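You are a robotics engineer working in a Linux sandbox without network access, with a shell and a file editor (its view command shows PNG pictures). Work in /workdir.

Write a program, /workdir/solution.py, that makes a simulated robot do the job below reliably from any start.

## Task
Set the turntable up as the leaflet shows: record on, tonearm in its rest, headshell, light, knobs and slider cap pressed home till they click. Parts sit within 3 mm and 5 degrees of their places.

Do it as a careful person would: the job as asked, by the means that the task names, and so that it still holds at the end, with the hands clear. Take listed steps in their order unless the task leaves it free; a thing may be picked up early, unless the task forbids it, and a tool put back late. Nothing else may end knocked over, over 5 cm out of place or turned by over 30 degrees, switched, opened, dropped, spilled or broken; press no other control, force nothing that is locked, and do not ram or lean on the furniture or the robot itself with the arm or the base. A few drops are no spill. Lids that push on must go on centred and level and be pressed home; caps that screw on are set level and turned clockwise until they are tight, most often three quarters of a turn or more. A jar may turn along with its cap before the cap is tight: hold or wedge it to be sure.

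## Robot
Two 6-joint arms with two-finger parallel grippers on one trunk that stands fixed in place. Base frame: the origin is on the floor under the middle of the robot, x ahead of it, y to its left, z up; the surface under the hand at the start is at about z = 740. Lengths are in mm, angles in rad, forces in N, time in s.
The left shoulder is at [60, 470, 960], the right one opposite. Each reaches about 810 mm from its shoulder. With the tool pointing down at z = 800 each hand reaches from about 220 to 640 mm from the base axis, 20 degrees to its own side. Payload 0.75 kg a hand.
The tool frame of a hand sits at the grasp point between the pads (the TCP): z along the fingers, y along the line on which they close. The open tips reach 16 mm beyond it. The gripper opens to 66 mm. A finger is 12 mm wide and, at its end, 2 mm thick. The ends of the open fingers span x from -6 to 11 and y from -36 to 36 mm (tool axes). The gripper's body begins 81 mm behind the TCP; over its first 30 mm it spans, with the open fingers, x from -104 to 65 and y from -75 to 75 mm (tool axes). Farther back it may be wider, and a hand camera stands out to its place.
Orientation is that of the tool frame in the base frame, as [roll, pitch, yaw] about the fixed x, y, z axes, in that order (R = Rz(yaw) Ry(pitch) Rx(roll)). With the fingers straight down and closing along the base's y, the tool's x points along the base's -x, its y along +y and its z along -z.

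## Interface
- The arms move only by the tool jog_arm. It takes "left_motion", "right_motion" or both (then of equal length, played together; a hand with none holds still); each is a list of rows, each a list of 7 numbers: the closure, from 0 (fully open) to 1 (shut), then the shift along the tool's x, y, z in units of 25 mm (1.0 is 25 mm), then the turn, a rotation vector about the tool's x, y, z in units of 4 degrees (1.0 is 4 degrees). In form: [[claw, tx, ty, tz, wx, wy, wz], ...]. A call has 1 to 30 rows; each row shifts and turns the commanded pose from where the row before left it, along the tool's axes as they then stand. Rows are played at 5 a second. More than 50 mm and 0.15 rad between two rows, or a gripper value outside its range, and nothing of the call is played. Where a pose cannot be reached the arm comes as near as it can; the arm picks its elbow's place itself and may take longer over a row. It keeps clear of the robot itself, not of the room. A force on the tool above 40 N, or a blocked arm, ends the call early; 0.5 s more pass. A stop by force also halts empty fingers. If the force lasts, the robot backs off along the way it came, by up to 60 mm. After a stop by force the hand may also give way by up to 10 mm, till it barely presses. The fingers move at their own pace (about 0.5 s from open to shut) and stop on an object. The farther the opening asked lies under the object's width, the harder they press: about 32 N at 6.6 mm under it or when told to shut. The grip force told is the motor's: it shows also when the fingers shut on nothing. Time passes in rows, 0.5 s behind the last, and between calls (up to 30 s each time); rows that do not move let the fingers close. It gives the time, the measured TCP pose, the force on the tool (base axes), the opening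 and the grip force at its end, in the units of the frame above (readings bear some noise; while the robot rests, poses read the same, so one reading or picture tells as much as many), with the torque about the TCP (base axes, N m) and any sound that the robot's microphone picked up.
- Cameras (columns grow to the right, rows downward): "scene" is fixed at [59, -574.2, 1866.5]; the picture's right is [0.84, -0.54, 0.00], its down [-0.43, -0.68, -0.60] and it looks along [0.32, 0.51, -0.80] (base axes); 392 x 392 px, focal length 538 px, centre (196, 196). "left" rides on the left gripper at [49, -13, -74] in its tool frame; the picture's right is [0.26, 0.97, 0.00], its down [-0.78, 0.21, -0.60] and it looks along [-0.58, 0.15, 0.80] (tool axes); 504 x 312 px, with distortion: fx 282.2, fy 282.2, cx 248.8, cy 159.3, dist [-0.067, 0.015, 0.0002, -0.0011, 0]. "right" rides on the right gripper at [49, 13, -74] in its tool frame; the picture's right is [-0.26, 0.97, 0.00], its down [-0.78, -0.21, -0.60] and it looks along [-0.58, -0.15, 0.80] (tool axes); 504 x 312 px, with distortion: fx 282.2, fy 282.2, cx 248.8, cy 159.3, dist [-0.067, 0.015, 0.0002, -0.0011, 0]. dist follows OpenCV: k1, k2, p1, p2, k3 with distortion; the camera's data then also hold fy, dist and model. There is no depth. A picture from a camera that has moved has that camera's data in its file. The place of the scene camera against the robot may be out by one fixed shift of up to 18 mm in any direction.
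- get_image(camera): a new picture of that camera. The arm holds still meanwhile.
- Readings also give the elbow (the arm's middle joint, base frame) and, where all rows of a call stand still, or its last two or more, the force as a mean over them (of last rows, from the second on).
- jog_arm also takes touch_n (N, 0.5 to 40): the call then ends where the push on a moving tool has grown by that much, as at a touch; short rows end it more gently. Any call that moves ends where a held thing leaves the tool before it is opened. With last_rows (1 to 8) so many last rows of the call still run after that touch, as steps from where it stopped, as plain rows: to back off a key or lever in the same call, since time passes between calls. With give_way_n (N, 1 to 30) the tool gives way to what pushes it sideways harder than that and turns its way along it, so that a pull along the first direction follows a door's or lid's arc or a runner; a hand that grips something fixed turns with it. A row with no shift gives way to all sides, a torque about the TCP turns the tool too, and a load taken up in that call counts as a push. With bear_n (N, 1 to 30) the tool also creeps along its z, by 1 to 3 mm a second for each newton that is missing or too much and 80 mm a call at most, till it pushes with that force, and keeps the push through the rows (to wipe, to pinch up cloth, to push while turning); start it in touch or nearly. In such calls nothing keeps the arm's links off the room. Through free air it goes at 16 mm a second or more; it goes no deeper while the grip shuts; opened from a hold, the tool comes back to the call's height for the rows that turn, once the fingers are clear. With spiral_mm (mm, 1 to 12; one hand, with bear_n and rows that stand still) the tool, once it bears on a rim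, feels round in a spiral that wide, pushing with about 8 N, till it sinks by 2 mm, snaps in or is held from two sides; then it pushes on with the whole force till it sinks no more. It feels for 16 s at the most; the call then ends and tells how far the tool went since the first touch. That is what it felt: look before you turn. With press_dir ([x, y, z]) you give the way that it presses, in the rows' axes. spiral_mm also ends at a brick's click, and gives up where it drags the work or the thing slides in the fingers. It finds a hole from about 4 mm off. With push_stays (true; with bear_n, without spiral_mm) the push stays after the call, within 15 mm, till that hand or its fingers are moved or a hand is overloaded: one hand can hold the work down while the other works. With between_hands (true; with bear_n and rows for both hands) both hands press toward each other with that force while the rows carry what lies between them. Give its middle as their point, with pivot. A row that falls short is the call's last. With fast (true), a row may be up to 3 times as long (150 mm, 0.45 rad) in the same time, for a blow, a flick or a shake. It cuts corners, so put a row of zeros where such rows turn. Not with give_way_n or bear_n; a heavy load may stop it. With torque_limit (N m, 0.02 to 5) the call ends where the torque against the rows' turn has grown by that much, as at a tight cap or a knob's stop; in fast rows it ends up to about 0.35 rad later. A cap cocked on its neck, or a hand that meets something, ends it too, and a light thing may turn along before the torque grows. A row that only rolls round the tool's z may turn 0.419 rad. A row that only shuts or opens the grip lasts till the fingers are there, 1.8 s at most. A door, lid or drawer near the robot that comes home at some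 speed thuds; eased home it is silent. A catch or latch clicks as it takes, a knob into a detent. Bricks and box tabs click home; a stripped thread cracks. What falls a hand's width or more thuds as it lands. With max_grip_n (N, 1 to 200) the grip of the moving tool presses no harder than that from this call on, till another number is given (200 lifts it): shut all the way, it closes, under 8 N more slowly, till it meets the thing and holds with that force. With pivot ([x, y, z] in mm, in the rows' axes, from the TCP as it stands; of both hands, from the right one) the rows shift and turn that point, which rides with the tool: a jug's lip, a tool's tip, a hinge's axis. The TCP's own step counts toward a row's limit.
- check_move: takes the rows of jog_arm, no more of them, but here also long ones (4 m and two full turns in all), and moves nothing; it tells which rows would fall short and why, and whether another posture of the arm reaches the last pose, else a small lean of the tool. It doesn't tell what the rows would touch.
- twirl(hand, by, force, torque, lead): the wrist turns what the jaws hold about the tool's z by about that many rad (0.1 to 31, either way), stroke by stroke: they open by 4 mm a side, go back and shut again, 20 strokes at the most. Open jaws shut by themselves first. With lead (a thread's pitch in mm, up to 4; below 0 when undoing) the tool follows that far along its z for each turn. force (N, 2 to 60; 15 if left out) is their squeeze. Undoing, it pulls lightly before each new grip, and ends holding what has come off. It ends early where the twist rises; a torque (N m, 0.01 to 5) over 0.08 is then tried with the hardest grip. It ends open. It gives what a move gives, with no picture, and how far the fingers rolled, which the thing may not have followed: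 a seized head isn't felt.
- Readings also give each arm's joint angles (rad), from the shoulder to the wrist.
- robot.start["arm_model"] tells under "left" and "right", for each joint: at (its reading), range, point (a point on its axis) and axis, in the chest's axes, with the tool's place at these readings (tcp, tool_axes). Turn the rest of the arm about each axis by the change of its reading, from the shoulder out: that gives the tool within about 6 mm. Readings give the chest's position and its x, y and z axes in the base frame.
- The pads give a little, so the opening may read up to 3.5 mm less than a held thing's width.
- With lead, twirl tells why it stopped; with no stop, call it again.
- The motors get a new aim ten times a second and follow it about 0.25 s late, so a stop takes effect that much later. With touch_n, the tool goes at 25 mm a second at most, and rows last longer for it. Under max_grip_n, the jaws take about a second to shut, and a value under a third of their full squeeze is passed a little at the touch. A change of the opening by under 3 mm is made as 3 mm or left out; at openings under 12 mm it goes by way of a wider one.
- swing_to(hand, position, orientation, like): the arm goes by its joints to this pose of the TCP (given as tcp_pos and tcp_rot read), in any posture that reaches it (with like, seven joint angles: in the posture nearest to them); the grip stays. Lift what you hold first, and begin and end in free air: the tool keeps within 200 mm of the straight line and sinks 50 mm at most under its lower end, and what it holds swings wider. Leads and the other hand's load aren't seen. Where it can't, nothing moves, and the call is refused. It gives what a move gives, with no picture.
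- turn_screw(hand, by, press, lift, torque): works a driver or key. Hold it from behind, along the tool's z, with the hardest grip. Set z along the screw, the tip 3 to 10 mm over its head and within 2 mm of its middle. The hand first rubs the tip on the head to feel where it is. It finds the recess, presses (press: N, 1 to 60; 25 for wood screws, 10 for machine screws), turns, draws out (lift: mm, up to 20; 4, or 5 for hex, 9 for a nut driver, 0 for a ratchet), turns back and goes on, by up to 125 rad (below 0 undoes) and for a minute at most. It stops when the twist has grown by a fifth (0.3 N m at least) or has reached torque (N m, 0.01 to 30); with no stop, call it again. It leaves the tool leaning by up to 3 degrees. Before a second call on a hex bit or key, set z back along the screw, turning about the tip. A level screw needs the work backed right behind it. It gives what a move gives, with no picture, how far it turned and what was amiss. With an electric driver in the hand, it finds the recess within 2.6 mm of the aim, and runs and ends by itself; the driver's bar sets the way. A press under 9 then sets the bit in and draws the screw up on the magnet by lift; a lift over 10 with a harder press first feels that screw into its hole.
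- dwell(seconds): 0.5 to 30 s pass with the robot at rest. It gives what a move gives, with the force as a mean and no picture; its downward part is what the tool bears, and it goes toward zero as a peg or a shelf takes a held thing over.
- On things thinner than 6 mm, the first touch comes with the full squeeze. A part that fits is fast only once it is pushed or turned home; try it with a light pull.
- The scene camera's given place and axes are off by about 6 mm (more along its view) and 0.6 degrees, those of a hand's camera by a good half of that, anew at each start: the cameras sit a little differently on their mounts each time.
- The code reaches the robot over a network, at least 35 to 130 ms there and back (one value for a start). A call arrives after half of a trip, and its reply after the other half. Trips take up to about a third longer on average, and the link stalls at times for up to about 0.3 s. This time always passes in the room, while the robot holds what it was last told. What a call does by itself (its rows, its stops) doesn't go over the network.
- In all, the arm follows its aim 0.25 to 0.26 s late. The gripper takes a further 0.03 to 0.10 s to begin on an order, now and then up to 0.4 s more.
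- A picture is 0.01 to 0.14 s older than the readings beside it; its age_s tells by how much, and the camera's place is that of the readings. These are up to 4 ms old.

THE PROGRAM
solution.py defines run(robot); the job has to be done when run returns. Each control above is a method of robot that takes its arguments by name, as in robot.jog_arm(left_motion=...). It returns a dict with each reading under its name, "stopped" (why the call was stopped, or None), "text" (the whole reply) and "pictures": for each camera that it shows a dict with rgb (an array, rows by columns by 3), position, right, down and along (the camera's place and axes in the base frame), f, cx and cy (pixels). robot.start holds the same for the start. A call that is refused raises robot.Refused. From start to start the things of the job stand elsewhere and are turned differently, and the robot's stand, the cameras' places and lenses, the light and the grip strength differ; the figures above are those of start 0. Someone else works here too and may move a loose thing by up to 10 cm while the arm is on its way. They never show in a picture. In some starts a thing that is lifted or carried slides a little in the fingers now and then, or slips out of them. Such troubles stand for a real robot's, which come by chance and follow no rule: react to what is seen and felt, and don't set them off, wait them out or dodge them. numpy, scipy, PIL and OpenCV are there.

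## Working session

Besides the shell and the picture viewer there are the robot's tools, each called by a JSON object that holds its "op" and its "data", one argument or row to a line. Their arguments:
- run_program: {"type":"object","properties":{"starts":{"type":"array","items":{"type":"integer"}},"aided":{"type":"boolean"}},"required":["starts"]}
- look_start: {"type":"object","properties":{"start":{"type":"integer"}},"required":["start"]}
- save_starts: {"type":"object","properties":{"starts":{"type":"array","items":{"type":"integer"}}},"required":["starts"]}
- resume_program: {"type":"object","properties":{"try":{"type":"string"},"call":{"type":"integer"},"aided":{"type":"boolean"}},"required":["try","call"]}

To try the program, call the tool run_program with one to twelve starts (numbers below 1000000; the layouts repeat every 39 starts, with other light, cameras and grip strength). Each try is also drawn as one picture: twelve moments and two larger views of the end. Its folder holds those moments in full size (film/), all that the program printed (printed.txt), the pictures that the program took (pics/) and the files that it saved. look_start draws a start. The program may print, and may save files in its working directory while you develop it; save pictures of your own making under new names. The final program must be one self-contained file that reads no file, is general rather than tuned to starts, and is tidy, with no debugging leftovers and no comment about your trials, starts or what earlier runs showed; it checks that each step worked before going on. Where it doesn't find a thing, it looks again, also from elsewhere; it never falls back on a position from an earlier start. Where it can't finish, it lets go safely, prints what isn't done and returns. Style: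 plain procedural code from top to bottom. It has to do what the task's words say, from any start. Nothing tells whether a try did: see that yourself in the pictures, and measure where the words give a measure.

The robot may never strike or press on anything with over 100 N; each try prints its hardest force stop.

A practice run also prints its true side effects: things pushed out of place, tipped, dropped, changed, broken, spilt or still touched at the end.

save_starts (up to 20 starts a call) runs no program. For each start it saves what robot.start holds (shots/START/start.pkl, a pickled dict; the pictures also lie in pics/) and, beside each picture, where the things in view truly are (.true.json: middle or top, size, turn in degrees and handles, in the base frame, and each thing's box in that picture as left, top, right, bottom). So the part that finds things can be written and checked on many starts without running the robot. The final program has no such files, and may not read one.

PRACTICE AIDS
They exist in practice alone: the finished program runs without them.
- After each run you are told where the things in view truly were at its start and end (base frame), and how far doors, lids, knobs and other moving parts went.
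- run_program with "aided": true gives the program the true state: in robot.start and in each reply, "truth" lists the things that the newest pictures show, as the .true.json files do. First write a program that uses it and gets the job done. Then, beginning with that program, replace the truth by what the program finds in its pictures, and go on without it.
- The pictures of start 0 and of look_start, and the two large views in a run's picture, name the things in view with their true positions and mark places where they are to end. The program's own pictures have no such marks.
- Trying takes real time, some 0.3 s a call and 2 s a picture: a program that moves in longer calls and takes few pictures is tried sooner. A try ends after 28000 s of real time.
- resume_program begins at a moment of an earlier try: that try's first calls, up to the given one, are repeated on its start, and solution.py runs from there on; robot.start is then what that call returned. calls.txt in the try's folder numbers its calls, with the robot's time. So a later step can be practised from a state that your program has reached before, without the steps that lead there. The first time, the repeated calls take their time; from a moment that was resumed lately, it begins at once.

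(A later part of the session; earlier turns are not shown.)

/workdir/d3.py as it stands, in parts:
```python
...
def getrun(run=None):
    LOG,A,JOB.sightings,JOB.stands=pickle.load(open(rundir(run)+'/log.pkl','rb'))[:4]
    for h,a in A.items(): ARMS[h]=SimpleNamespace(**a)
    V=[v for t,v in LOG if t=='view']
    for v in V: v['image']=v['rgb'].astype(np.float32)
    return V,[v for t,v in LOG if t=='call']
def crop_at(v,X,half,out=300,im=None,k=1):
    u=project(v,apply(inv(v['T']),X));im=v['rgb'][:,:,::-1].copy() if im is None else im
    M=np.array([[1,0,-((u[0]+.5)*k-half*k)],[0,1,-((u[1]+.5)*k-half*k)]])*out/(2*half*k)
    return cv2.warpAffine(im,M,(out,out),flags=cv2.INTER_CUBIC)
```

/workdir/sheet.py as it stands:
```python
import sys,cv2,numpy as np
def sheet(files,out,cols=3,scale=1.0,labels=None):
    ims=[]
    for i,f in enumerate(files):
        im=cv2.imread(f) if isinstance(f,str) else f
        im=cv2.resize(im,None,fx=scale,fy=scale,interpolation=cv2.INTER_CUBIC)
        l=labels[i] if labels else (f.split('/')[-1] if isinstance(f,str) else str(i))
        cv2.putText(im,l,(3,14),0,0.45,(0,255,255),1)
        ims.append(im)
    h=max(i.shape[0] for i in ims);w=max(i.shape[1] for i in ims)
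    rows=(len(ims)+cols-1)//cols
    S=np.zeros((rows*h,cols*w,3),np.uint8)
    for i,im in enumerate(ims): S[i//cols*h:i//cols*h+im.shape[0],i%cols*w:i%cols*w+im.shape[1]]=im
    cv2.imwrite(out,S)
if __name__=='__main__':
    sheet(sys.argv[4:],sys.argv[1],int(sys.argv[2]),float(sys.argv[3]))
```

```bash
cd /workdir; cat src/50_move.py src/55_travel.py src/60_sight.py
```

```text
# ---------------------------------------------------------------- moving the arms

def read_pose(reply, hand):
    return pose(Rotation.from_euler("xyz", reply[hand + "_tcp_rot"]).as_matrix(), reply[hand + "_tcp_pos"])


def take_readings(reply):
    """Notes a reply. The joint readings are coarse, so they are fused with the finer pose reading."""
    for hand, arm in ARMS.items():
        q = np.delete(reply[hand + "_joint angles"], 2)
        J, weights = jacobian(hand, q), np.repeat([1 / 0.1 ** 2, 1 / 0.001 ** 2], 3)
        miss = gap_between(tool_pose(hand, q, true=False), read_pose(reply, hand))
        arm.q = q + np.linalg.solve((J.T * weights) @ J + np.eye(6) / 0.00055 ** 2, (J.T * weights) @ miss)
        arm.width = reply[hand + "_gripper_width"]
        arm.force = np.array(reply.get(hand + "_mean force", reply[hand + "_ft_force"]))
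    JOB.reply = reply
    return reply


def play(hand, aims, rest=3, **options):
    """Sends the arm through joint aims, one row each, and lets it come to rest."""
    arm = ARMS[hand]
    poses = tool_pose(hand, np.array([arm.aim, *aims]), true=False)
    steps = [step_of(inv(a) @ b) / ROW_UNITS for a, b in zip(poses, poses[1:])] + rest * [np.zeros(6)]
    rows = [[float(arm.claw), *step.tolist()] for step in steps]
    for first in range(0, len(rows), 30):
        reply = take_readings(JOB.robot.jog_arm(**{hand + "_motion": rows[first:first + 30]}, **options))
        if reply["stopped"]:
            break
    if reply["stopped"] or "bear_n" in options:
        arm.aim, arm.bias = arm.q - sag(hand, arm.q), np.zeros(6)
    elif len(aims):
        arm.aim = aims[-1]
    return reply


def glide(hand, T, pace=12, rest=3, **options):
    """Moves the tool straight to T at about pace mm a row, leading the joints by their sag and friction."""
    arm = ARMS[hand]
    start = tool_pose(hand)
    gap = gap_between(start, T)
    count = int(max(norm(gap[:3]) / pace, norm(gap[3:]) / 0.07)) + 1
    shares = np.arange(1, count + 1) / count
    if count > 1:
        shares = np.r_[shares[:-1], 1 - 0.3 / count, 1]
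    path = [arm.q]
    for s in shares:
        path.append(exact_joints(hand, pose(rot(s * gap[3:]) @ start[:3, :3], start[:3, 3] + s * gap[:3]), path[-1]))
    path = np.array(path)
    if joint_room(hand, path[-1]) < -0.05 or norm(gap_between(tool_pose(hand, path[-1]), T)[:3]) > 4:
        raise Setback("a pose is out of reach")
    ways = np.tanh(np.diff(path, axis=0) / np.diff(shares, prepend=0)[:, None] / 0.002)
    reply = play(hand, path[1:] - sag(hand, path[1:]) - arm.bias + FRICTION * ways, rest, **options)
    if not reply["stopped"]:
        learn_bias(hand, ways[-1])
    return reply


def learn_bias(hand, way):
    """Notes what sag and friction leave unexplained in the joints that were just driven the given way."""
    arm = ARMS[hand]
    bias = arm.q - arm.aim - sag(hand, arm.q) + FRICTION * way
    arm.bias = np.clip(arm.bias + np.abs(way) * (bias - arm.bias), -0.05, 0.05)


def settle(hand, T, point=(0, 0, 0), within=0.7, axis=None, tries=8):
    """Nudges the tool till the given point of it lies where T has it. Misses along the axis count little."""
    arm = ARMS[hand]
    for attempt in range(tries + 1):
        gap = gap_between(tool_pose(hand), T, point)
        if axis is not None:
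            gap[:3] -= axis * np.clip(gap[:3] @ axis, -1, 1)
        if norm(gap[:3]) < within and norm(gap[3:]) < 0.015 or attempt == tries:
            return norm(gap[:3])
        J = jacobian(hand, arm.q, point) * np.repeat([1, 40], 3)[:, None]
        damping = np.diag([15, 15, 15, 40, 40, 20]) ** 2
        step = np.linalg.solve(J.T @ J + damping, J.T @ (gap * np.repeat([1, 40], 3)))
        way = np.sign(step) * (np.abs(step) * norm(J.T) > 0.2)
        aim = np.where(way, arm.q + 0.8 * step - sag(hand, arm.q) - arm.bias + 0.8 * FRICTION * way, arm.aim)
        aim = np.where(way * (aim - arm.aim) < 0.8 * np.abs(step), arm.aim + 0.8 * step * np.abs(way), aim)
        if play(hand, [aim], rest=2)["stopped"]:
            raise Setback("the hand was stopped")
        learn_bias(hand, 0.8 * way)


def swing(hand, q):
    """Moves the arm by its joints to the readings q."""
    arm = ARMS[hand]
    aim = np.clip(q - sag(hand, q) + FRICTION * np.tanh((q - arm.q) / 0.05), *arm.limits.T)
    T = tool_pose(hand, aim, true=False)
    try:
        reply = take_readings(JOB.robot.swing_to(hand=hand, position=T[:3, 3].tolist(), like=np.insert(aim, 2, 0).tolist(),
                                                 orientation=Rotation.from_matrix(T[:3, :3]).as_euler("xyz").tolist()))
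    except JOB.robot.Refused as refusal:
        raise Setback(f"a swing was refused: {refusal}") from None
    arm.aim, arm.bias = aim, np.zeros(6)
    if reply["stopped"]:
        arm.aim = arm.q - sag(hand, arm.q)
        raise Setback(f"a swing was stopped: {reply['stopped']}")


def set_opening(hand, width, **options):
    ARMS[hand].claw = float(np.clip(1 - width / FULL_OPENING, 0, 1))
    return play(hand, [], rest=3, **options)


def take_picture(hand):
    """A picture of a hand's camera, with the camera's true place."""
    picture = JOB.robot.get_image(camera=hand)["pictures"][hand]
    return make_view(hand, picture)


def make_view(hand, picture):
    arm = ARMS[hand]
    rgb = np.asarray(picture["rgb"])
    return dict(hand=hand, q=arm.q, width=arm.width, rgb=rgb, image=rgb.astype(np.float32), f=picture["f"],
                fy=picture.get("fy", picture["f"]), cx=picture["cx"] - 0.5, cy=picture["cy"] - 0.5,
                dist=np.array(picture.get("dist", np.zeros(5)), float), T=tool_pose(hand) @ camera_pose(hand))


def wake_up(robot):
    """Sets up what is known about the arms from the start's readings."""
    JOB.robot, JOB.sightings, JOB.stands = robot, [], []
    PLACES.clear()
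    for hand in SHOULDERS:
        picture = robot.start["pictures"][hand]
        eye = pose(squared_up(np.c_[picture["right"], picture["down"], picture["along"]]), picture["position"])
        ARMS[hand] = SimpleNamespace(
            limits=np.delete(robot.start["arm_model"][hand]["range"], 2, 0), errors=np.zeros((8, 6)),
            error_poses=[np.eye(4)] * 8, camera=inv(read_pose(robot.start, hand)) @ eye,
            claw=0.0, bias=np.zeros(6), held=None, hold=None)
    take_readings(robot.start)
    for hand, arm in ARMS.items():
        arm.aim = arm.q - sag(hand, arm.q)


# ---------------------------------------------------------------- keeping clear of things

def clearance(centres, radii, skip=()):
    """For each set of spheres, the least gap to the table, the robot's trunk and the things on the table."""
    gaps = np.minimum(centres[..., 2] - TABLE, centres[..., 0] - TRUNK_FRONT + np.maximum(np.abs(centres[..., 1]) - 350, 0)) - radii
    radii = np.broadcast_to(radii, gaps.shape)
    for name, T in PLACES.items():
        if name not in skip:
            form, local = SHAPES[name], apply(inv(T), centres)
            near = norm(local - form["middle"]) - radii < form["radius"] + 30
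            local, sizes, least = local[near], radii[near], gaps[near]
            for s in form["solids"]:
                close = norm(local - s["middle"]) - sizes < s["radius"] + 30
                least[close] = np.minimum(least[close], distance_to(s, local[close]) - sizes[close])
            gaps[near] = least
    return np.minimum(gaps.min(-1), 30)


def hand_clearance(hand, poses, width, skip=()):
    spheres = hand_spheres(hand, width)
    return clearance(spheres[:, :3] @ np.swapaxes(poses[:, :3, :3], 1, 2) + poses[:, None, :3, 3], spheres[:, 3], skip)


def arm_spheres(hand, q):
    """The centres and radii of spheres round the forearm, the hand and what it holds."""
    arm, frames = ARMS[hand], link_frames(hand, q)
    spheres = hand_spheres(hand, arm.width)
    if arm.held:
        points = SHAPES[arm.held]["points"]
        points = points[np.unique(np.round(points / 12), axis=0, return_index=True)[1]]
        spheres = np.vstack([spheres, np.c_[apply(arm.hold, points), np.zeros(len(points))]])
    centres = spheres[:, :3] @ np.swapaxes(frames[:, 6, :3, :3], 1, 2) + frames[:, 6, None, :3, 3]
    forearm = frames[:, 2, None, :3, 3] + frames[:, 2, None, :3, 2] * np.arange(0, 300, 50)[:, None]
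    return np.concatenate([centres, forearm], 1), np.r_[spheres[:, 3], np.full(6, 42)]


def arm_clearance(hand, q):
    """The least gap round an arm for each set of joint readings, the other arm included."""
    centres, radii = arm_spheres(hand, q)
    others, sizes = arm_spheres(OTHER[hand], ARMS[OTHER[hand]].q[None])
    others, sizes = others[0, sizes > 15], sizes[sizes > 15]
    apart = (norm(centres[:, ::3, None] - others) - radii[::3, None] - sizes).min((1, 2)) - 15
    return np.minimum(clearance(centres, radii), apart)


def swing_is_clear(hand, a, b, ends):
    """Whether a swing keeps its distance. Near the given ends (place, gap) of the way it may pass closer."""
    path = np.linspace(a, b, int(np.abs(b - a).max() / 0.04) + 3)
    at = tool_pose(hand, path)[:, :3, 3]
    wanted = np.min([np.full(len(at), 22.0)] + [gap - 2 + 0.25 * norm(at - place) for place, gap in ends], 0)
    return all((arm_clearance(hand, path[k::4]) > wanted[k::4]).all() for k in (2, 0, 1, 3) if k < len(path))


def find_way(hand, goal):
    """Joint readings to swing through on the way to the goal, or None."""
    start = ARMS[hand].q
    pair = np.array([start, goal])
    ends = list(zip(tool_pose(hand, pair)[:, :3, 3], arm_clearance(hand, pair)))
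    lifts = [size * np.array(way) for size in (0.12, 0.25, 0.45, 0.7)
             for way in ((0, -1, 0.5, 0, 0, 0), (0, -1, 0, 0, 0, 0), (0, -1, 1, 0, 0, 0))]
    middle = (start + goal) / 2
    ways = [[]] + [[q + lift] for lift in lifts for q in (middle, goal, start)]
    ways += [[start + lift, goal + lift] for lift in lifts]
    rng = np.random.default_rng(0)
    ways += [[start + lifts[rng.integers(12)], middle + lifts[6] + rng.normal(0, 0.4, 6), goal + lifts[rng.integers(12)]]
             for _ in range(60)]
    for way in ways:
        stops = [start, *way, goal]
        if all(joint_room(hand, q) > -0.12 and joint_room(hand, q + [0, 0, 0, 0, 0.3 * np.sign(q[4]), 0]) > 0 for q in way) \
                and all(swing_is_clear(hand, a, b, ends) for a, b in zip(stops, stops[1:])):
            return stops[1:]
    return None


def parking_joints(hand):
    """A posture high up and to the side, with the hand turned about as it is now."""
    q = ARMS[hand].q
    return np.array([-0.1, -0.55, 1.75, 0, 1.45, np.clip(q[5], -2.6, 2.6)])


def travel(hand, goal):
    """Takes an arm to the joint readings, round the things on the table. The other arm makes room if it has to."""
    way = find_way(hand, goal)
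    other = OTHER[hand]
    if way is None and norm(ARMS[other].q - parking_joints(other)) > 0.2:
        for q in find_way(other, parking_joints(other)) or []:
            swing(other, q)
        way = find_way(hand, goal)
    if way is None:
        raise Setback("no clear way for the arm")
    for q in way:
        swing(hand, q)


def park(hand):
    if norm(ARMS[hand].q - parking_joints(hand)) > 0.2:
        travel(hand, parking_joints(hand))


def tool_turn(azimuth, tilt, spin):
    """A tool that leans from straight down toward the azimuth. With no spin its camera is on the near side."""
    return rz(azimuth) @ ry(180 - tilt) @ rz(spin)


def go_to_view(hand, target, distance, turns, costs):
    """Takes the camera to the cheapest free view of the target, with one of the given turns of the tool."""
    eye = camera_pose(hand)
    spot = apply(eye, distance * unit([0, -0.24, 1]))
    poses = np.array([pose(R, target - R @ spot) for R in turns])
    q = np.vstack([rough_joints(hand, poses, side) for side in (1, -1)])
    costs = np.tile(costs, 2) + 0.15 * np.abs(q - ARMS[hand].q).sum(1) + 0.3 * np.abs(q[:, 3])
    for k in [k for k in np.argsort(costs) if joint_room(hand, q[k]) > 0.08][:60]:
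        if arm_clearance(hand, q[k][None])[0] > 20:
            try:
                travel(hand, q[k])
            except Setback:
                continue
            play(hand, [], rest=3)
            return True
    return False


# ---------------------------------------------------------------- measuring the arms against the base

def finger_blocker(view):
    return finger_shape(view["width"]), inv(camera_pose(view["hand"])), 0.8


def add_sighting(view, found, stand):
    JOB.sightings.append(dict(hand=view["hand"], q=view["q"], stand=stand, T=found["T"], information=found["information"]))
    calibrate()
    view["T"] = tool_pose(view["hand"], view["q"]) @ camera_pose(view["hand"])


def sight_fingers(view):
    """Measures how the camera sits against the fingers."""
    eye = ARMS[view["hand"]].camera
    found = fit(view, finger_shape(view["width"]), inv(eye), carry_matrix(eye) * ERROR_SPREADS[7], tries=4000)
    if found["support"] > 0.7:
        add_sighting(view, found, None)
    return found["support"] > 0.7


def sight_base(view):
    """Measures the base where it is expected in the picture and improves the arm's calibration with it."""
    stand = len(JOB.stands) - 1
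    expected, A, noise = sighting_slopes(view["hand"], view["q"], stand)
    spread = np.linalg.cholesky(2 * A @ JOB.doubt @ A.T + 9 * noise)
    blockers = [finger_blocker(view)]
    found = fit(view, SHAPES["base"], expected, spread, blockers, tries=6000, keep=3)
    found = refine(view, SHAPES["base"], found["T"], found["T"], 3 * spread, blockers, (1, 0.7))
    good = found["support"] > 0.72 and found["count"] > 100
    if good:
        add_sighting(view, found, stand)
        PLACES["base"] = JOB.stands[-1]
    trace("base", view, found)
    return good
```

```bash
cd /workdir; cat dbg.py e3.py d3.py ba.py mk.sh
```

```text
# ================= development aids
import pickle, time
LOG=[];TRUTH={}
np.set_printoptions(precision=2,suppress=True,linewidth=200)
def trace(tag,view=None,found=None,**k):
    if found is not None: print('  %.0f fit %s: support %.2f count %d surprise %.1f'%(JOB.reply['clock'],tag,found['support'],found['count'],found.get('surprise',0)),*['%s %s'%i for i in k.items()])
    if view is not None: view.setdefault('fits',[]).append((tag,found))
class Spy:
    def __init__(s,r): s.r=r;s.start=r.start;s.Refused=r.Refused;s.n=0;s.note(r.start)
    def note(s,r):
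        for t in r.get('truth') or []: TRUTH[t['name']]=t
    def __getattr__(s,name):
        def f(**k):
            s.n+=1
            r=getattr(s.r,name)(**k);s.note(r)
            extra=[l for l in r['text'].split('\n') if not l.startswith(('clock','left','right','chest','truth')) and name!='get_image']
            if extra or r['stopped']: print('  call',s.n,name,{a:b for a,b in k.items() if 'motion' not in a and a not in('position','like','orientation')},'->',r['stopped'],extra)
            LOG.append(('call',dict(n=s.n,name=name,args=k,r={a:b for a,b in r.items() if a not in('pictures','text')})))
            return r
        return f
_mv=make_view
def make_view(hand,picture):
    v=_mv(hand,picture);v['n']=JOB.robot.n;v['truth']=dict(TRUTH);v['places']=dict(PLACES);v['cam']=camera_pose(hand);LOG.append(('view',v));return v
def save():
    for t,v in LOG:
        if t=='view':
            for k in ('image','slopes','tints','classes'): v.pop(k,None)
    pickle.dump((LOG,{h:dict(vars(a)) for h,a in ARMS.items()},JOB.sightings,JOB.stands),open('log.pkl','wb'))
def thing(n): return np.array(TRUTH[n]['centre'])
def run(robot):
    robot=Spy(robot)
    try: job(robot)
    finally: save()
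def tour():
    for hand in ('right','left'):
        park(OTHER[hand])
        for spot,d,da,tilt,spin in [((90,0),330,0,10,0),((60,0),300,50,15,0),((60,0),300,-50,15,0),((70,20),280,0,20,90),((70,-20),280,0,30,180),((40,0),260,45,30,180),((40,0),260,-45,30,-90)]:
            tg=apply(PLACES['base'],(*spot,DECK));a=heading(tg-SHOULDERS[hand])
            C=[(x,y,z) for x in(-30,-15,0,15,30) for y in(-10,0,10,20) for z in(-20,0,20)]
            if go_to_view(hand,tg,d,[tool_turn(a+da+x,tilt+y,spin+z) for x,y,z in C],[(abs(x)+2*abs(y)+abs(z))/15 for x,y,z in C]):
                sight_base(take_picture(hand))
        print(hand,1e3*ARMS[hand].errors[range(1,7),3+JOINT_AXES],ARMS[hand].errors[0,:3],ARMS[hand].errors[7,:3],[round(s['misfit']) for s in JOB.sightings])
def begin(robot):
    wake_up(robot);SHAPES['base']=base_shape()
    b=TRUTH['turntable base'];JOB.stands=[pose(rz(b['yaw']),[*b['centre'][:2],TABLE])];calibrate();JOB.doubt[-3:,-3:]=np.diag([4,4,1e-4]);PLACES['base']=JOB.stands[-1]
    for h in ARMS:
        v=make_view(h,robot.start['pictures'][h]);print('fingers',sight_fingers(v));JOB.doubt[-3:,-3:]=np.diag([4,4,1e-4]) if h=='left' else JOB.doubt[-3:,-3:];sight_base(v)
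    park('left');park('right');robot.get_image(camera='scene')
    for n in ('record rack','leaflet'):
        if n in TRUTH:
            t=TRUTH[n];PLACES[n]=pose(rz(t['yaw']),[*t['centre'][:2],TABLE])
    SHAPES['record rack']=shape([block((-90,-55,0),(90,55,185),'any')])
    SHAPES['leaflet']=shape([block((-210,-96,0),(210,96,50),'any'),block((-210,-60,0),(210,96,130),'any'),block((-210,-10,0),(210,96,265),'any')])
    tour()
def job(robot):
    begin(robot)
    def views(hand,n,d,looks,dz=0):
        for az,el in looks:
            want=rz(az)@ry(90+(90-el))@UP if 0 else np.array([np.cos(np.radians(az))*np.cos(np.radians(el)),np.sin(np.radians(az))*np.cos(np.radians(el)),-np.sin(np.radians(el))])
            turns=[tool_turn(a,t,s) for a in range(0,360,20) for t in (0,12,24,36,48) for s in range(0,360,45)]
            aim=camera_pose(hand)[:3,:3]@unit([0,-.24,1])
            if go_to_view(hand,thing(n)+[0,0,dz],d,turns,[np.degrees(np.arccos(np.clip(want@R@aim,-1,1)))/6 for R in turns]): take_picture(hand)['tag']=n
            else: print('no view',n,az,el)
    R4=[(0,45),(90,45),(180,50),(270,45),(0,90)]
    for hand,names in (('right',['target light','slider cap','red knob','headshell','tonearm','counterweight']),('left',['single adapter','spindle hub','platter','record rack'])):
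        park(OTHER[hand])
        for n in names:
            d={'tonearm':190,'platter':230,'record rack':330}.get(n,140)
            y=TRUTH[n]['yaw'] if n in('target light','slider cap','headshell') else 0
            views(hand,n,d,[(a+y,e) for a,e in (R4 if n not in('red knob','single adapter','spindle hub') else [(0,35),(90,45),(0,90)])],60*(n=='record rack'))
    park('left')
    if 'leaflet' in TRUTH:
        for dy in(-110,0,110):
            TRUTH['x']=dict(centre=thing('leaflet')+[-30,dy,0]);views('right','x',260,[(0,30)])
import pickle,json,glob,time,sys
exec(''.join(open(f).read() for f in sorted(glob.glob('src/*.py'))))
from show import rundir,sheet
np.set_printoptions(precision=2,suppress=True,linewidth=200)
exec('def draw'+open('d2.py').read().split('def draw')[1])
def trace(*a,**k): pass
def getrun(run=None):
    LOG,A,JOB.sightings,JOB.stands=pickle.load(open(rundir(run)+'/log.pkl','rb'))[:4]
    for h,a in A.items(): ARMS[h]=SimpleNamespace(**a)
    V=[v for t,v in LOG if t=='view']
    for v in V: v['image']=v['rgb'].astype(np.float32)
    return V,[v for t,v in LOG if t=='call']
def crop_at(v,X,half,out=300,im=None,k=1):
    u=project(v,apply(inv(v['T']),X));im=v['rgb'][:,:,::-1].copy() if im is None else im
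    M=np.array([[1,0,-((u[0]+.5)*k-half*k)],[0,1,-((u[1]+.5)*k-half*k)]])*out/(2*half*k)
    return cv2.warpAffine(im,M,(out,out),flags=cv2.INTER_CUBIC)
from scipy.spatial import cKDTree
def bundle(build,G,free,views,Ts,blk,widths,psig=(10,10,10,.05,.05,.05),gsig=3.,verbose=True,group=None,args=None,priors=None):
    """views[i] sees build(G,*args[i]) at Ts[group[i]]; priors[g] = pose that psig refers to."""
    rng=np.random.default_rng(0);G={k:v+(rng.uniform(-.003,.003) if k in free else 0) for k,v in G.items()};G0=dict(G);Ts=list(Ts)
    group=list(range(len(views))) if group is None else group;args=args or [()]*len(views);priors=priors or list(Ts)
    gs=np.array([gsig.get(k,3.) if isinstance(gsig,dict) else gsig for k in free])
    for w in widths:
        M={}
        for a in set(args):
            form=build(G,*a);e=form['edges'];D=[]
            key=lambda e:np.c_[e['mid'],e['piece']]
            for k in free:
                e2=build({**G,k:G[k]+1e-5},*a)['edges'];d,j=cKDTree(key(e2)).query(key(e))
                D.append((e2['mid'][j]-e['mid'])/1e-5*(d<1e-3)[:,None])
            M[a]=(form,cKDTree(key(e)),np.array(D).reshape(len(free),len(e['mid']),3))
        data=[]
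        for v,g,b,a in zip(views,group,blk,args):
            form,tree,D=M[a];T=Ts[g];l=outline(v,form,T,b)
            if len(l['X'])<10: continue
            off,sc=edge_candidates(v,l,np.ceil(2.5*w))
            J=np.einsum('ni,nij->nj',l['normal'],pixel_motion(v,T,l['X']))
            data.append((g,l,off,sc,J,np.einsum('nj,knj->nk',J[:,:3],D[:,tree.query(np.c_[l['X'],l['piece']])[1]])))
        n=len(Ts);x=np.zeros(6*n+len(free));x0=np.r_[np.concatenate([step_of(inv(p)@T) for p,T in zip(priors,Ts)]),[G[k]-G0[k] for k in free]]
        P=1/np.r_[np.tile(psig,n),gs]**2
        for it in range(6):
            H=np.diag(P);rhs=-P*(x+x0);res=[]
            for g,l,off,sc,J,K in data:
                ix=np.r_[6*g:6*g+6,6*n:len(x)];A=np.c_[J,K];miss=off-(A@x[ix])[:,None];ww=w*(1 if it<3 else .75)
                li=sc**2*np.exp(-.5*(miss/ww)**2);b=li.argmax(1);r=np.arange(len(b));wt=li[r,b]/(li[r,b]+.06)/ww**2;m=miss[r,b]
                H[np.ix_(ix,ix)]+=(A.T*wt)@A;rhs[ix]+=(A.T*wt)@m;res.append(((wt*m*m).sum(),wt.sum(),len(wt)/ww**2))
            x+=np.linalg.solve(H,rhs)
        for k,d in zip(free,x[6*n:]): G[k]+=d
        Ts=[T@step_pose(x[6*i:6*i+6]) for i,T in enumerate(Ts)];res=np.sum(res,0)
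        if verbose: print(w,'rms',np.sqrt(res[0]/res[1]).round(3),'w',(res[1]/res[2]).round(3),'max dg',np.abs(np.r_[x[6*n:],0]).max().round(2))
    print({k:round(float(G[k]),2) for k in G});print('sig',{k:round(float(s),2) for k,s in zip(free,np.sqrt(np.diag(np.linalg.inv(H)))[6*n:]) if s>.1})
    return G,Ts
#!/bin/bash
# usage: mk.sh extra files...
cat src/*.py dbg.py "$@" > solution.py && python -c "import solution"
```

```bash
cd /workdir; cat show.py | head -40; sed -n '/def draw/,$p' d2.py; python - <<'E'
from d3 import *
V,C=getrun('11')
for k,t in V[-1]['truth'].items(): print(k,{a:b for a,b in t.items() if a not in('name','box')})
print([(i,v.get('tag')) for i,v in enumerate(V)])
E
```

```text
import sys,pickle,glob,cv2,numpy as np
from sheet import sheet
def last(): return sorted(glob.glob('runs/*'),key=lambda s:int(s.split('/')[1].split('_')[0]))[-1]
def rundir(run):
    if not run: return last()
    a=str(run).split('_')
    return glob.glob(f'runs/{int(a[0]):03d}_start'+(a[1] if len(a)>1 else '*'))[0]
def load(run=None):
    d=rundir(run)
    return pickle.load(open(d+'/log.pkl','rb'))
def pics(L): return [d for t,d in L if t=='pic']
def show(P,out,cols=3,scale=1.3,crop=None):
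    ims=[p['pic']['rgb'][:,:,::-1].copy() for p in P]
    if crop: ims=[i[crop[1]:crop[3],crop[0]:crop[2]] for i in ims]
    sheet(ims,out,cols,scale,[p['tag'] for p in P])
def draw(view,res,k=2,crop=None,im=None):
    if im is None: im=cv2.resize(view['rgb'][:,:,::-1],None,fx=k,fy=k,interpolation=cv2.INTER_CUBIC)
    if 'line' in res:
        at=project(view,apply(res['T'],res['line']['X']))
        for p,g in zip(at,res['good']):
            x,y=np.rint((p+.5)*k-.5).astype(int)
            cv2.circle(im,(x,y),0 if k<3 else 1,(0,255,0) if g>.5 else (255,0,255),-1)
    if crop is not None: im=im[int(crop[1]*k):int(crop[3]*k),int(crop[0]*k):int(crop[2]*k)]
    return im
def asres(view,form,T,bl=()):
    l=outline(view,form,T,bl);return dict(T=T,line=l,good=np.ones(len(l['X'])))
def tcp(r,h): return pose(Rotation.from_euler('xyz',r[h+'_tcp_rot']).as_matrix(),r[h+'_tcp_pos'])
turntable base {'centre': [409.0, 17.0, 780.0], 'size': [320.0, 220.0, 81.0], 'yaw': -96.0, 'tilt': 0, 'foot_top_z': [740.0, 821.0]}
spindle hub {'centre': [217.0, 132.0, 761.0], 'size': [52.0, 52.0, 42.0], 'yaw': -94.0, 'tilt': 0, 'foot_top_z': [740.0, 782.0]}
platter {'centre': [287.0, 290.0, 747.0], 'size': [150.0, 150.0, 15.0], 'yaw': -83.0, 'tilt': 0, 'foot_top_z': [740.0, 755.0]}
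slipmat {'centre': [503.0, 296.0, 832.0], 'size': [168.0, 168.0, 2.0], 'yaw': -94.0, 'tilt': 90, 'foot_top_z': [748.0, 916.0]}
single adapter {'centre': [203.0, -48.0, 748.0], 'size': [37.0, 37.0, 16.0], 'yaw': -88.0, 'tilt': 0, 'foot_top_z': [740.0, 756.0]}
vinyl record {'centre': [561.0, 292.0, 835.0], 'size': [175.0, 175.0, 2.0], 'yaw': -94.0, 'tilt': 91, 'foot_top_z': [748.0, 923.0]}
tonearm {'centre': [429.0, -189.0, 753.0], 'size': [28.0, 27.0, 150.0], 'yaw': -94.0, 'tilt': 90, 'foot_top_z': [740.0, 767.0]}
counterweight {'centre': [345.0, -254.0, 770.0], 'size': [28.0, 28.0, 16.0], 'yaw': -133.0, 'tilt': 90, 'foot_top_z': [751.0, 789.0]}
headshell {'centre': [271.0, -198.0, 749.0], 'size': [18.0, 18.0, 56.0], 'yaw': -97.0, 'tilt': 90, 'foot_top_z': [740.0, 758.0]}
target light {'centre': [378.0, -329.0, 747.0], 'size': [14.0, 14.0, 51.0], 'yaw': 121.0, 'tilt': 90, 'foot_top_z': [740.0, 754.0]}
yellow knob {'centre': [252.0, -258.0, 749.0], 'size': [21.0, 21.0, 19.0], 'yaw': 51.0, 'tilt': 0, 'foot_top_z': [740.0, 759.0]}
blue knob {'centre': [238.0, 51.0, 749.0], 'size': [21.0, 21.0, 19.0], 'yaw': 85.0, 'tilt': 0, 'foot_top_z': [740.0, 759.0]}
slider cap {'centre': [565.0, -265.0, 747.0], 'size': [14.0, 22.0, 17.0], 'yaw': -84.0, 'tilt': 90, 'foot_top_z': [740.0, 754.0]}
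record rack {'centre': [533.0, 294.0, 760.0], 'size': [140.0, 110.0, 40.0], 'yaw': -94.0, 'tilt': 0, 'foot_top_z': [740.0, 780.0]}
parts block {'centre': [393.0, -252.0, 750.0], 'size': [60.0, 110.0, 20.0], 'yaw': -94.0, 'tilt': 0, 'foot_top_z': [740.0, 760.0]}
leaflet {'centre': [712.0, -54.0, 873.0], 'size': [420.0, 193.0, 265.0], 'yaw': -97.0, 'tilt': 0, 'foot_top_z': [740.0, 1005.0]}
red knob {'centre': [209.0, -119.0, 749.0], 'size': [21.0, 21.0, 19.0], 'yaw': 122.0, 'tilt': 0, 'foot_top_z': [740.0, 759.0]}
x {'centre': array([682.,  56., 873.])}
[(0, None), (1, None), (2, None), (3, None), (4, None), (5, None), (6, None), (7, None), (8, None), (9, None), (10, None), (11, None), (12, None), (13, None), (14, None), (15, None), (16, 'target light'), (17, 'target light'), (18, 'target light'), (19, 'target light'), (20, 'target light'), (21, 'slider cap'), (22, 'slider cap'), (23, 'slider cap'), (24, 'slider cap'), (25, 'slider cap'), (26, 'red knob'), (27, 'red knob'), (28, 'headshell'), (29, 'headshell'), (30, 'headshell'), (31, 'headshell'), (32, 'tonearm'), (33, 'tonearm'), (34, 'tonearm'), (35, 'tonearm'), (36, 'tonearm'), (37, 'counterweight'), (38, 'counterweight'), (39, 'counterweight'), (40, 'counterweight'), (41, 'counterweight'), (42, 'single adapter'), (43, 'single adapter'), (44, 'spindle hub'), (45, 'spindle hub'), (46, 'platter'), (47, 'platter'), (48, 'platter'), (49, 'platter'), (50, 'record rack'), (51, 'record rack'), (52, 'record rack'), (53, 'record rack'), (54, 'record rack'), (55, 'x'), (56, 'x'), (57, 'x')]
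```

```bash
cd /workdir; cat sheet.py; cat > m0.py <<'E'
from d3 import *
V,C=getrun('11')
def tr(v,n): return np.array(v['truth'][n]['centre'])
ims=[crop_at(V[i],tr(V[i],'headshell'),62,330) for i in range(28,32)]+[crop_at(V[i],tr(V[i],'counterweight'),62,330) for i in range(37,41)]
sheet(ims,'v/a.png',4,1)
E
python m0.py
```

```text
import sys,cv2,numpy as np
def sheet(files,out,cols=3,scale=1.0,labels=None):
    ims=[]
    for i,f in enumerate(files):
        im=cv2.imread(f) if isinstance(f,str) else f
        im=cv2.resize(im,None,fx=scale,fy=scale,interpolation=cv2.INTER_CUBIC)
        l=labels[i] if labels else (f.split('/')[-1] if isinstance(f,str) else str(i))
        cv2.putText(im,l,(3,14),0,0.45,(0,255,255),1)
        ims.append(im)
    h=max(i.shape[0] for i in ims);w=max(i.shape[1] for i in ims)
    rows=(len(ims)+cols-1)//cols
    S=np.zeros((rows*h,cols*w,3),np.uint8)
    for i,im in enumerate(ims): S[i//cols*h:i//cols*h+im.shape[0],i%cols*w:i%cols*w+im.shape[1]]=im
    cv2.imwrite(out,S)
if __name__=='__main__':
    sheet(sys.argv[4:],sys.argv[1],int(sys.argv[2]),float(sys.argv[3]))
```

View /workdir/v/a.png

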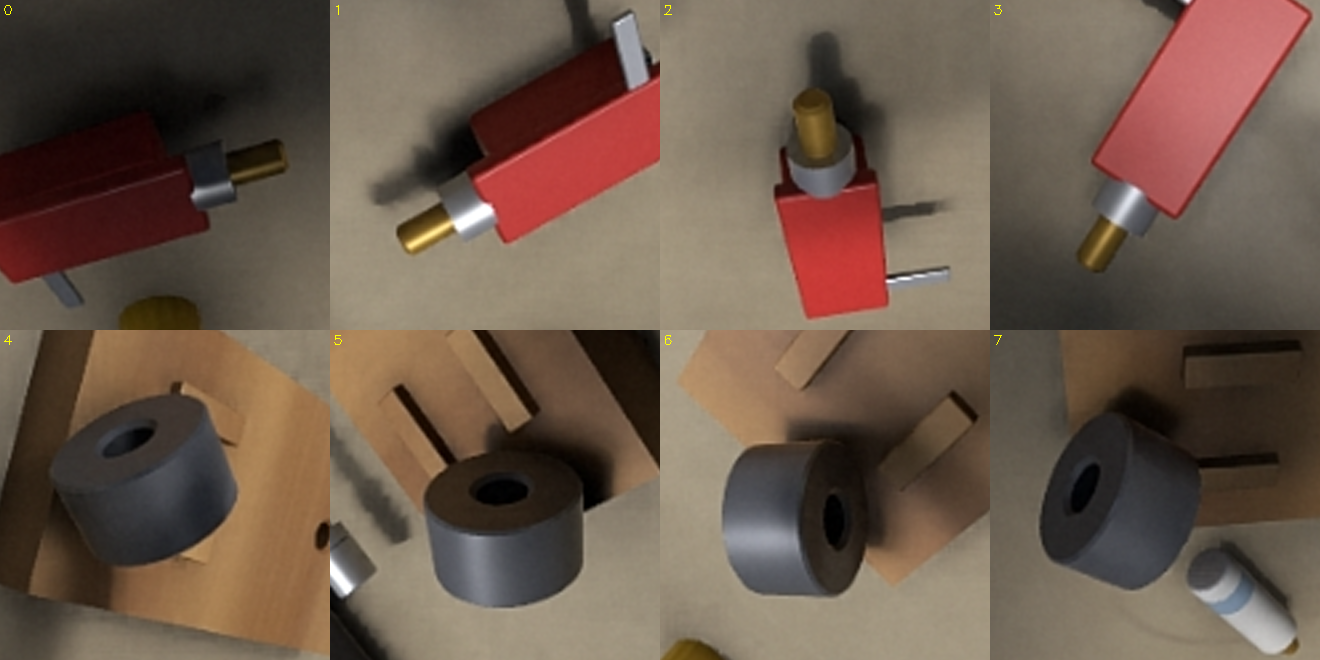

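```bash
cd /workdir; cat > m0.py <<'E'
from d3 import *
V,C=getrun('11')
sheet([V[i]['rgb'][:,:,::-1].copy() for i in (32,33,34,35,36,46)],'v/a.png',3,1)
def tr(v,n): return np.array(v['truth'][n]['centre'])
ims=[crop_at(V[i],tr(V[i],V[i]['tag']),h,300) for i,h in ((42,60),(43,60),(44,75),(45,75),(26,40),(27,40),(21,40),(22,40),(23,40),(24,40))]
sheet(ims,'v/b.png',5,1)
E
python m0.py
```

```text
(no output)
```

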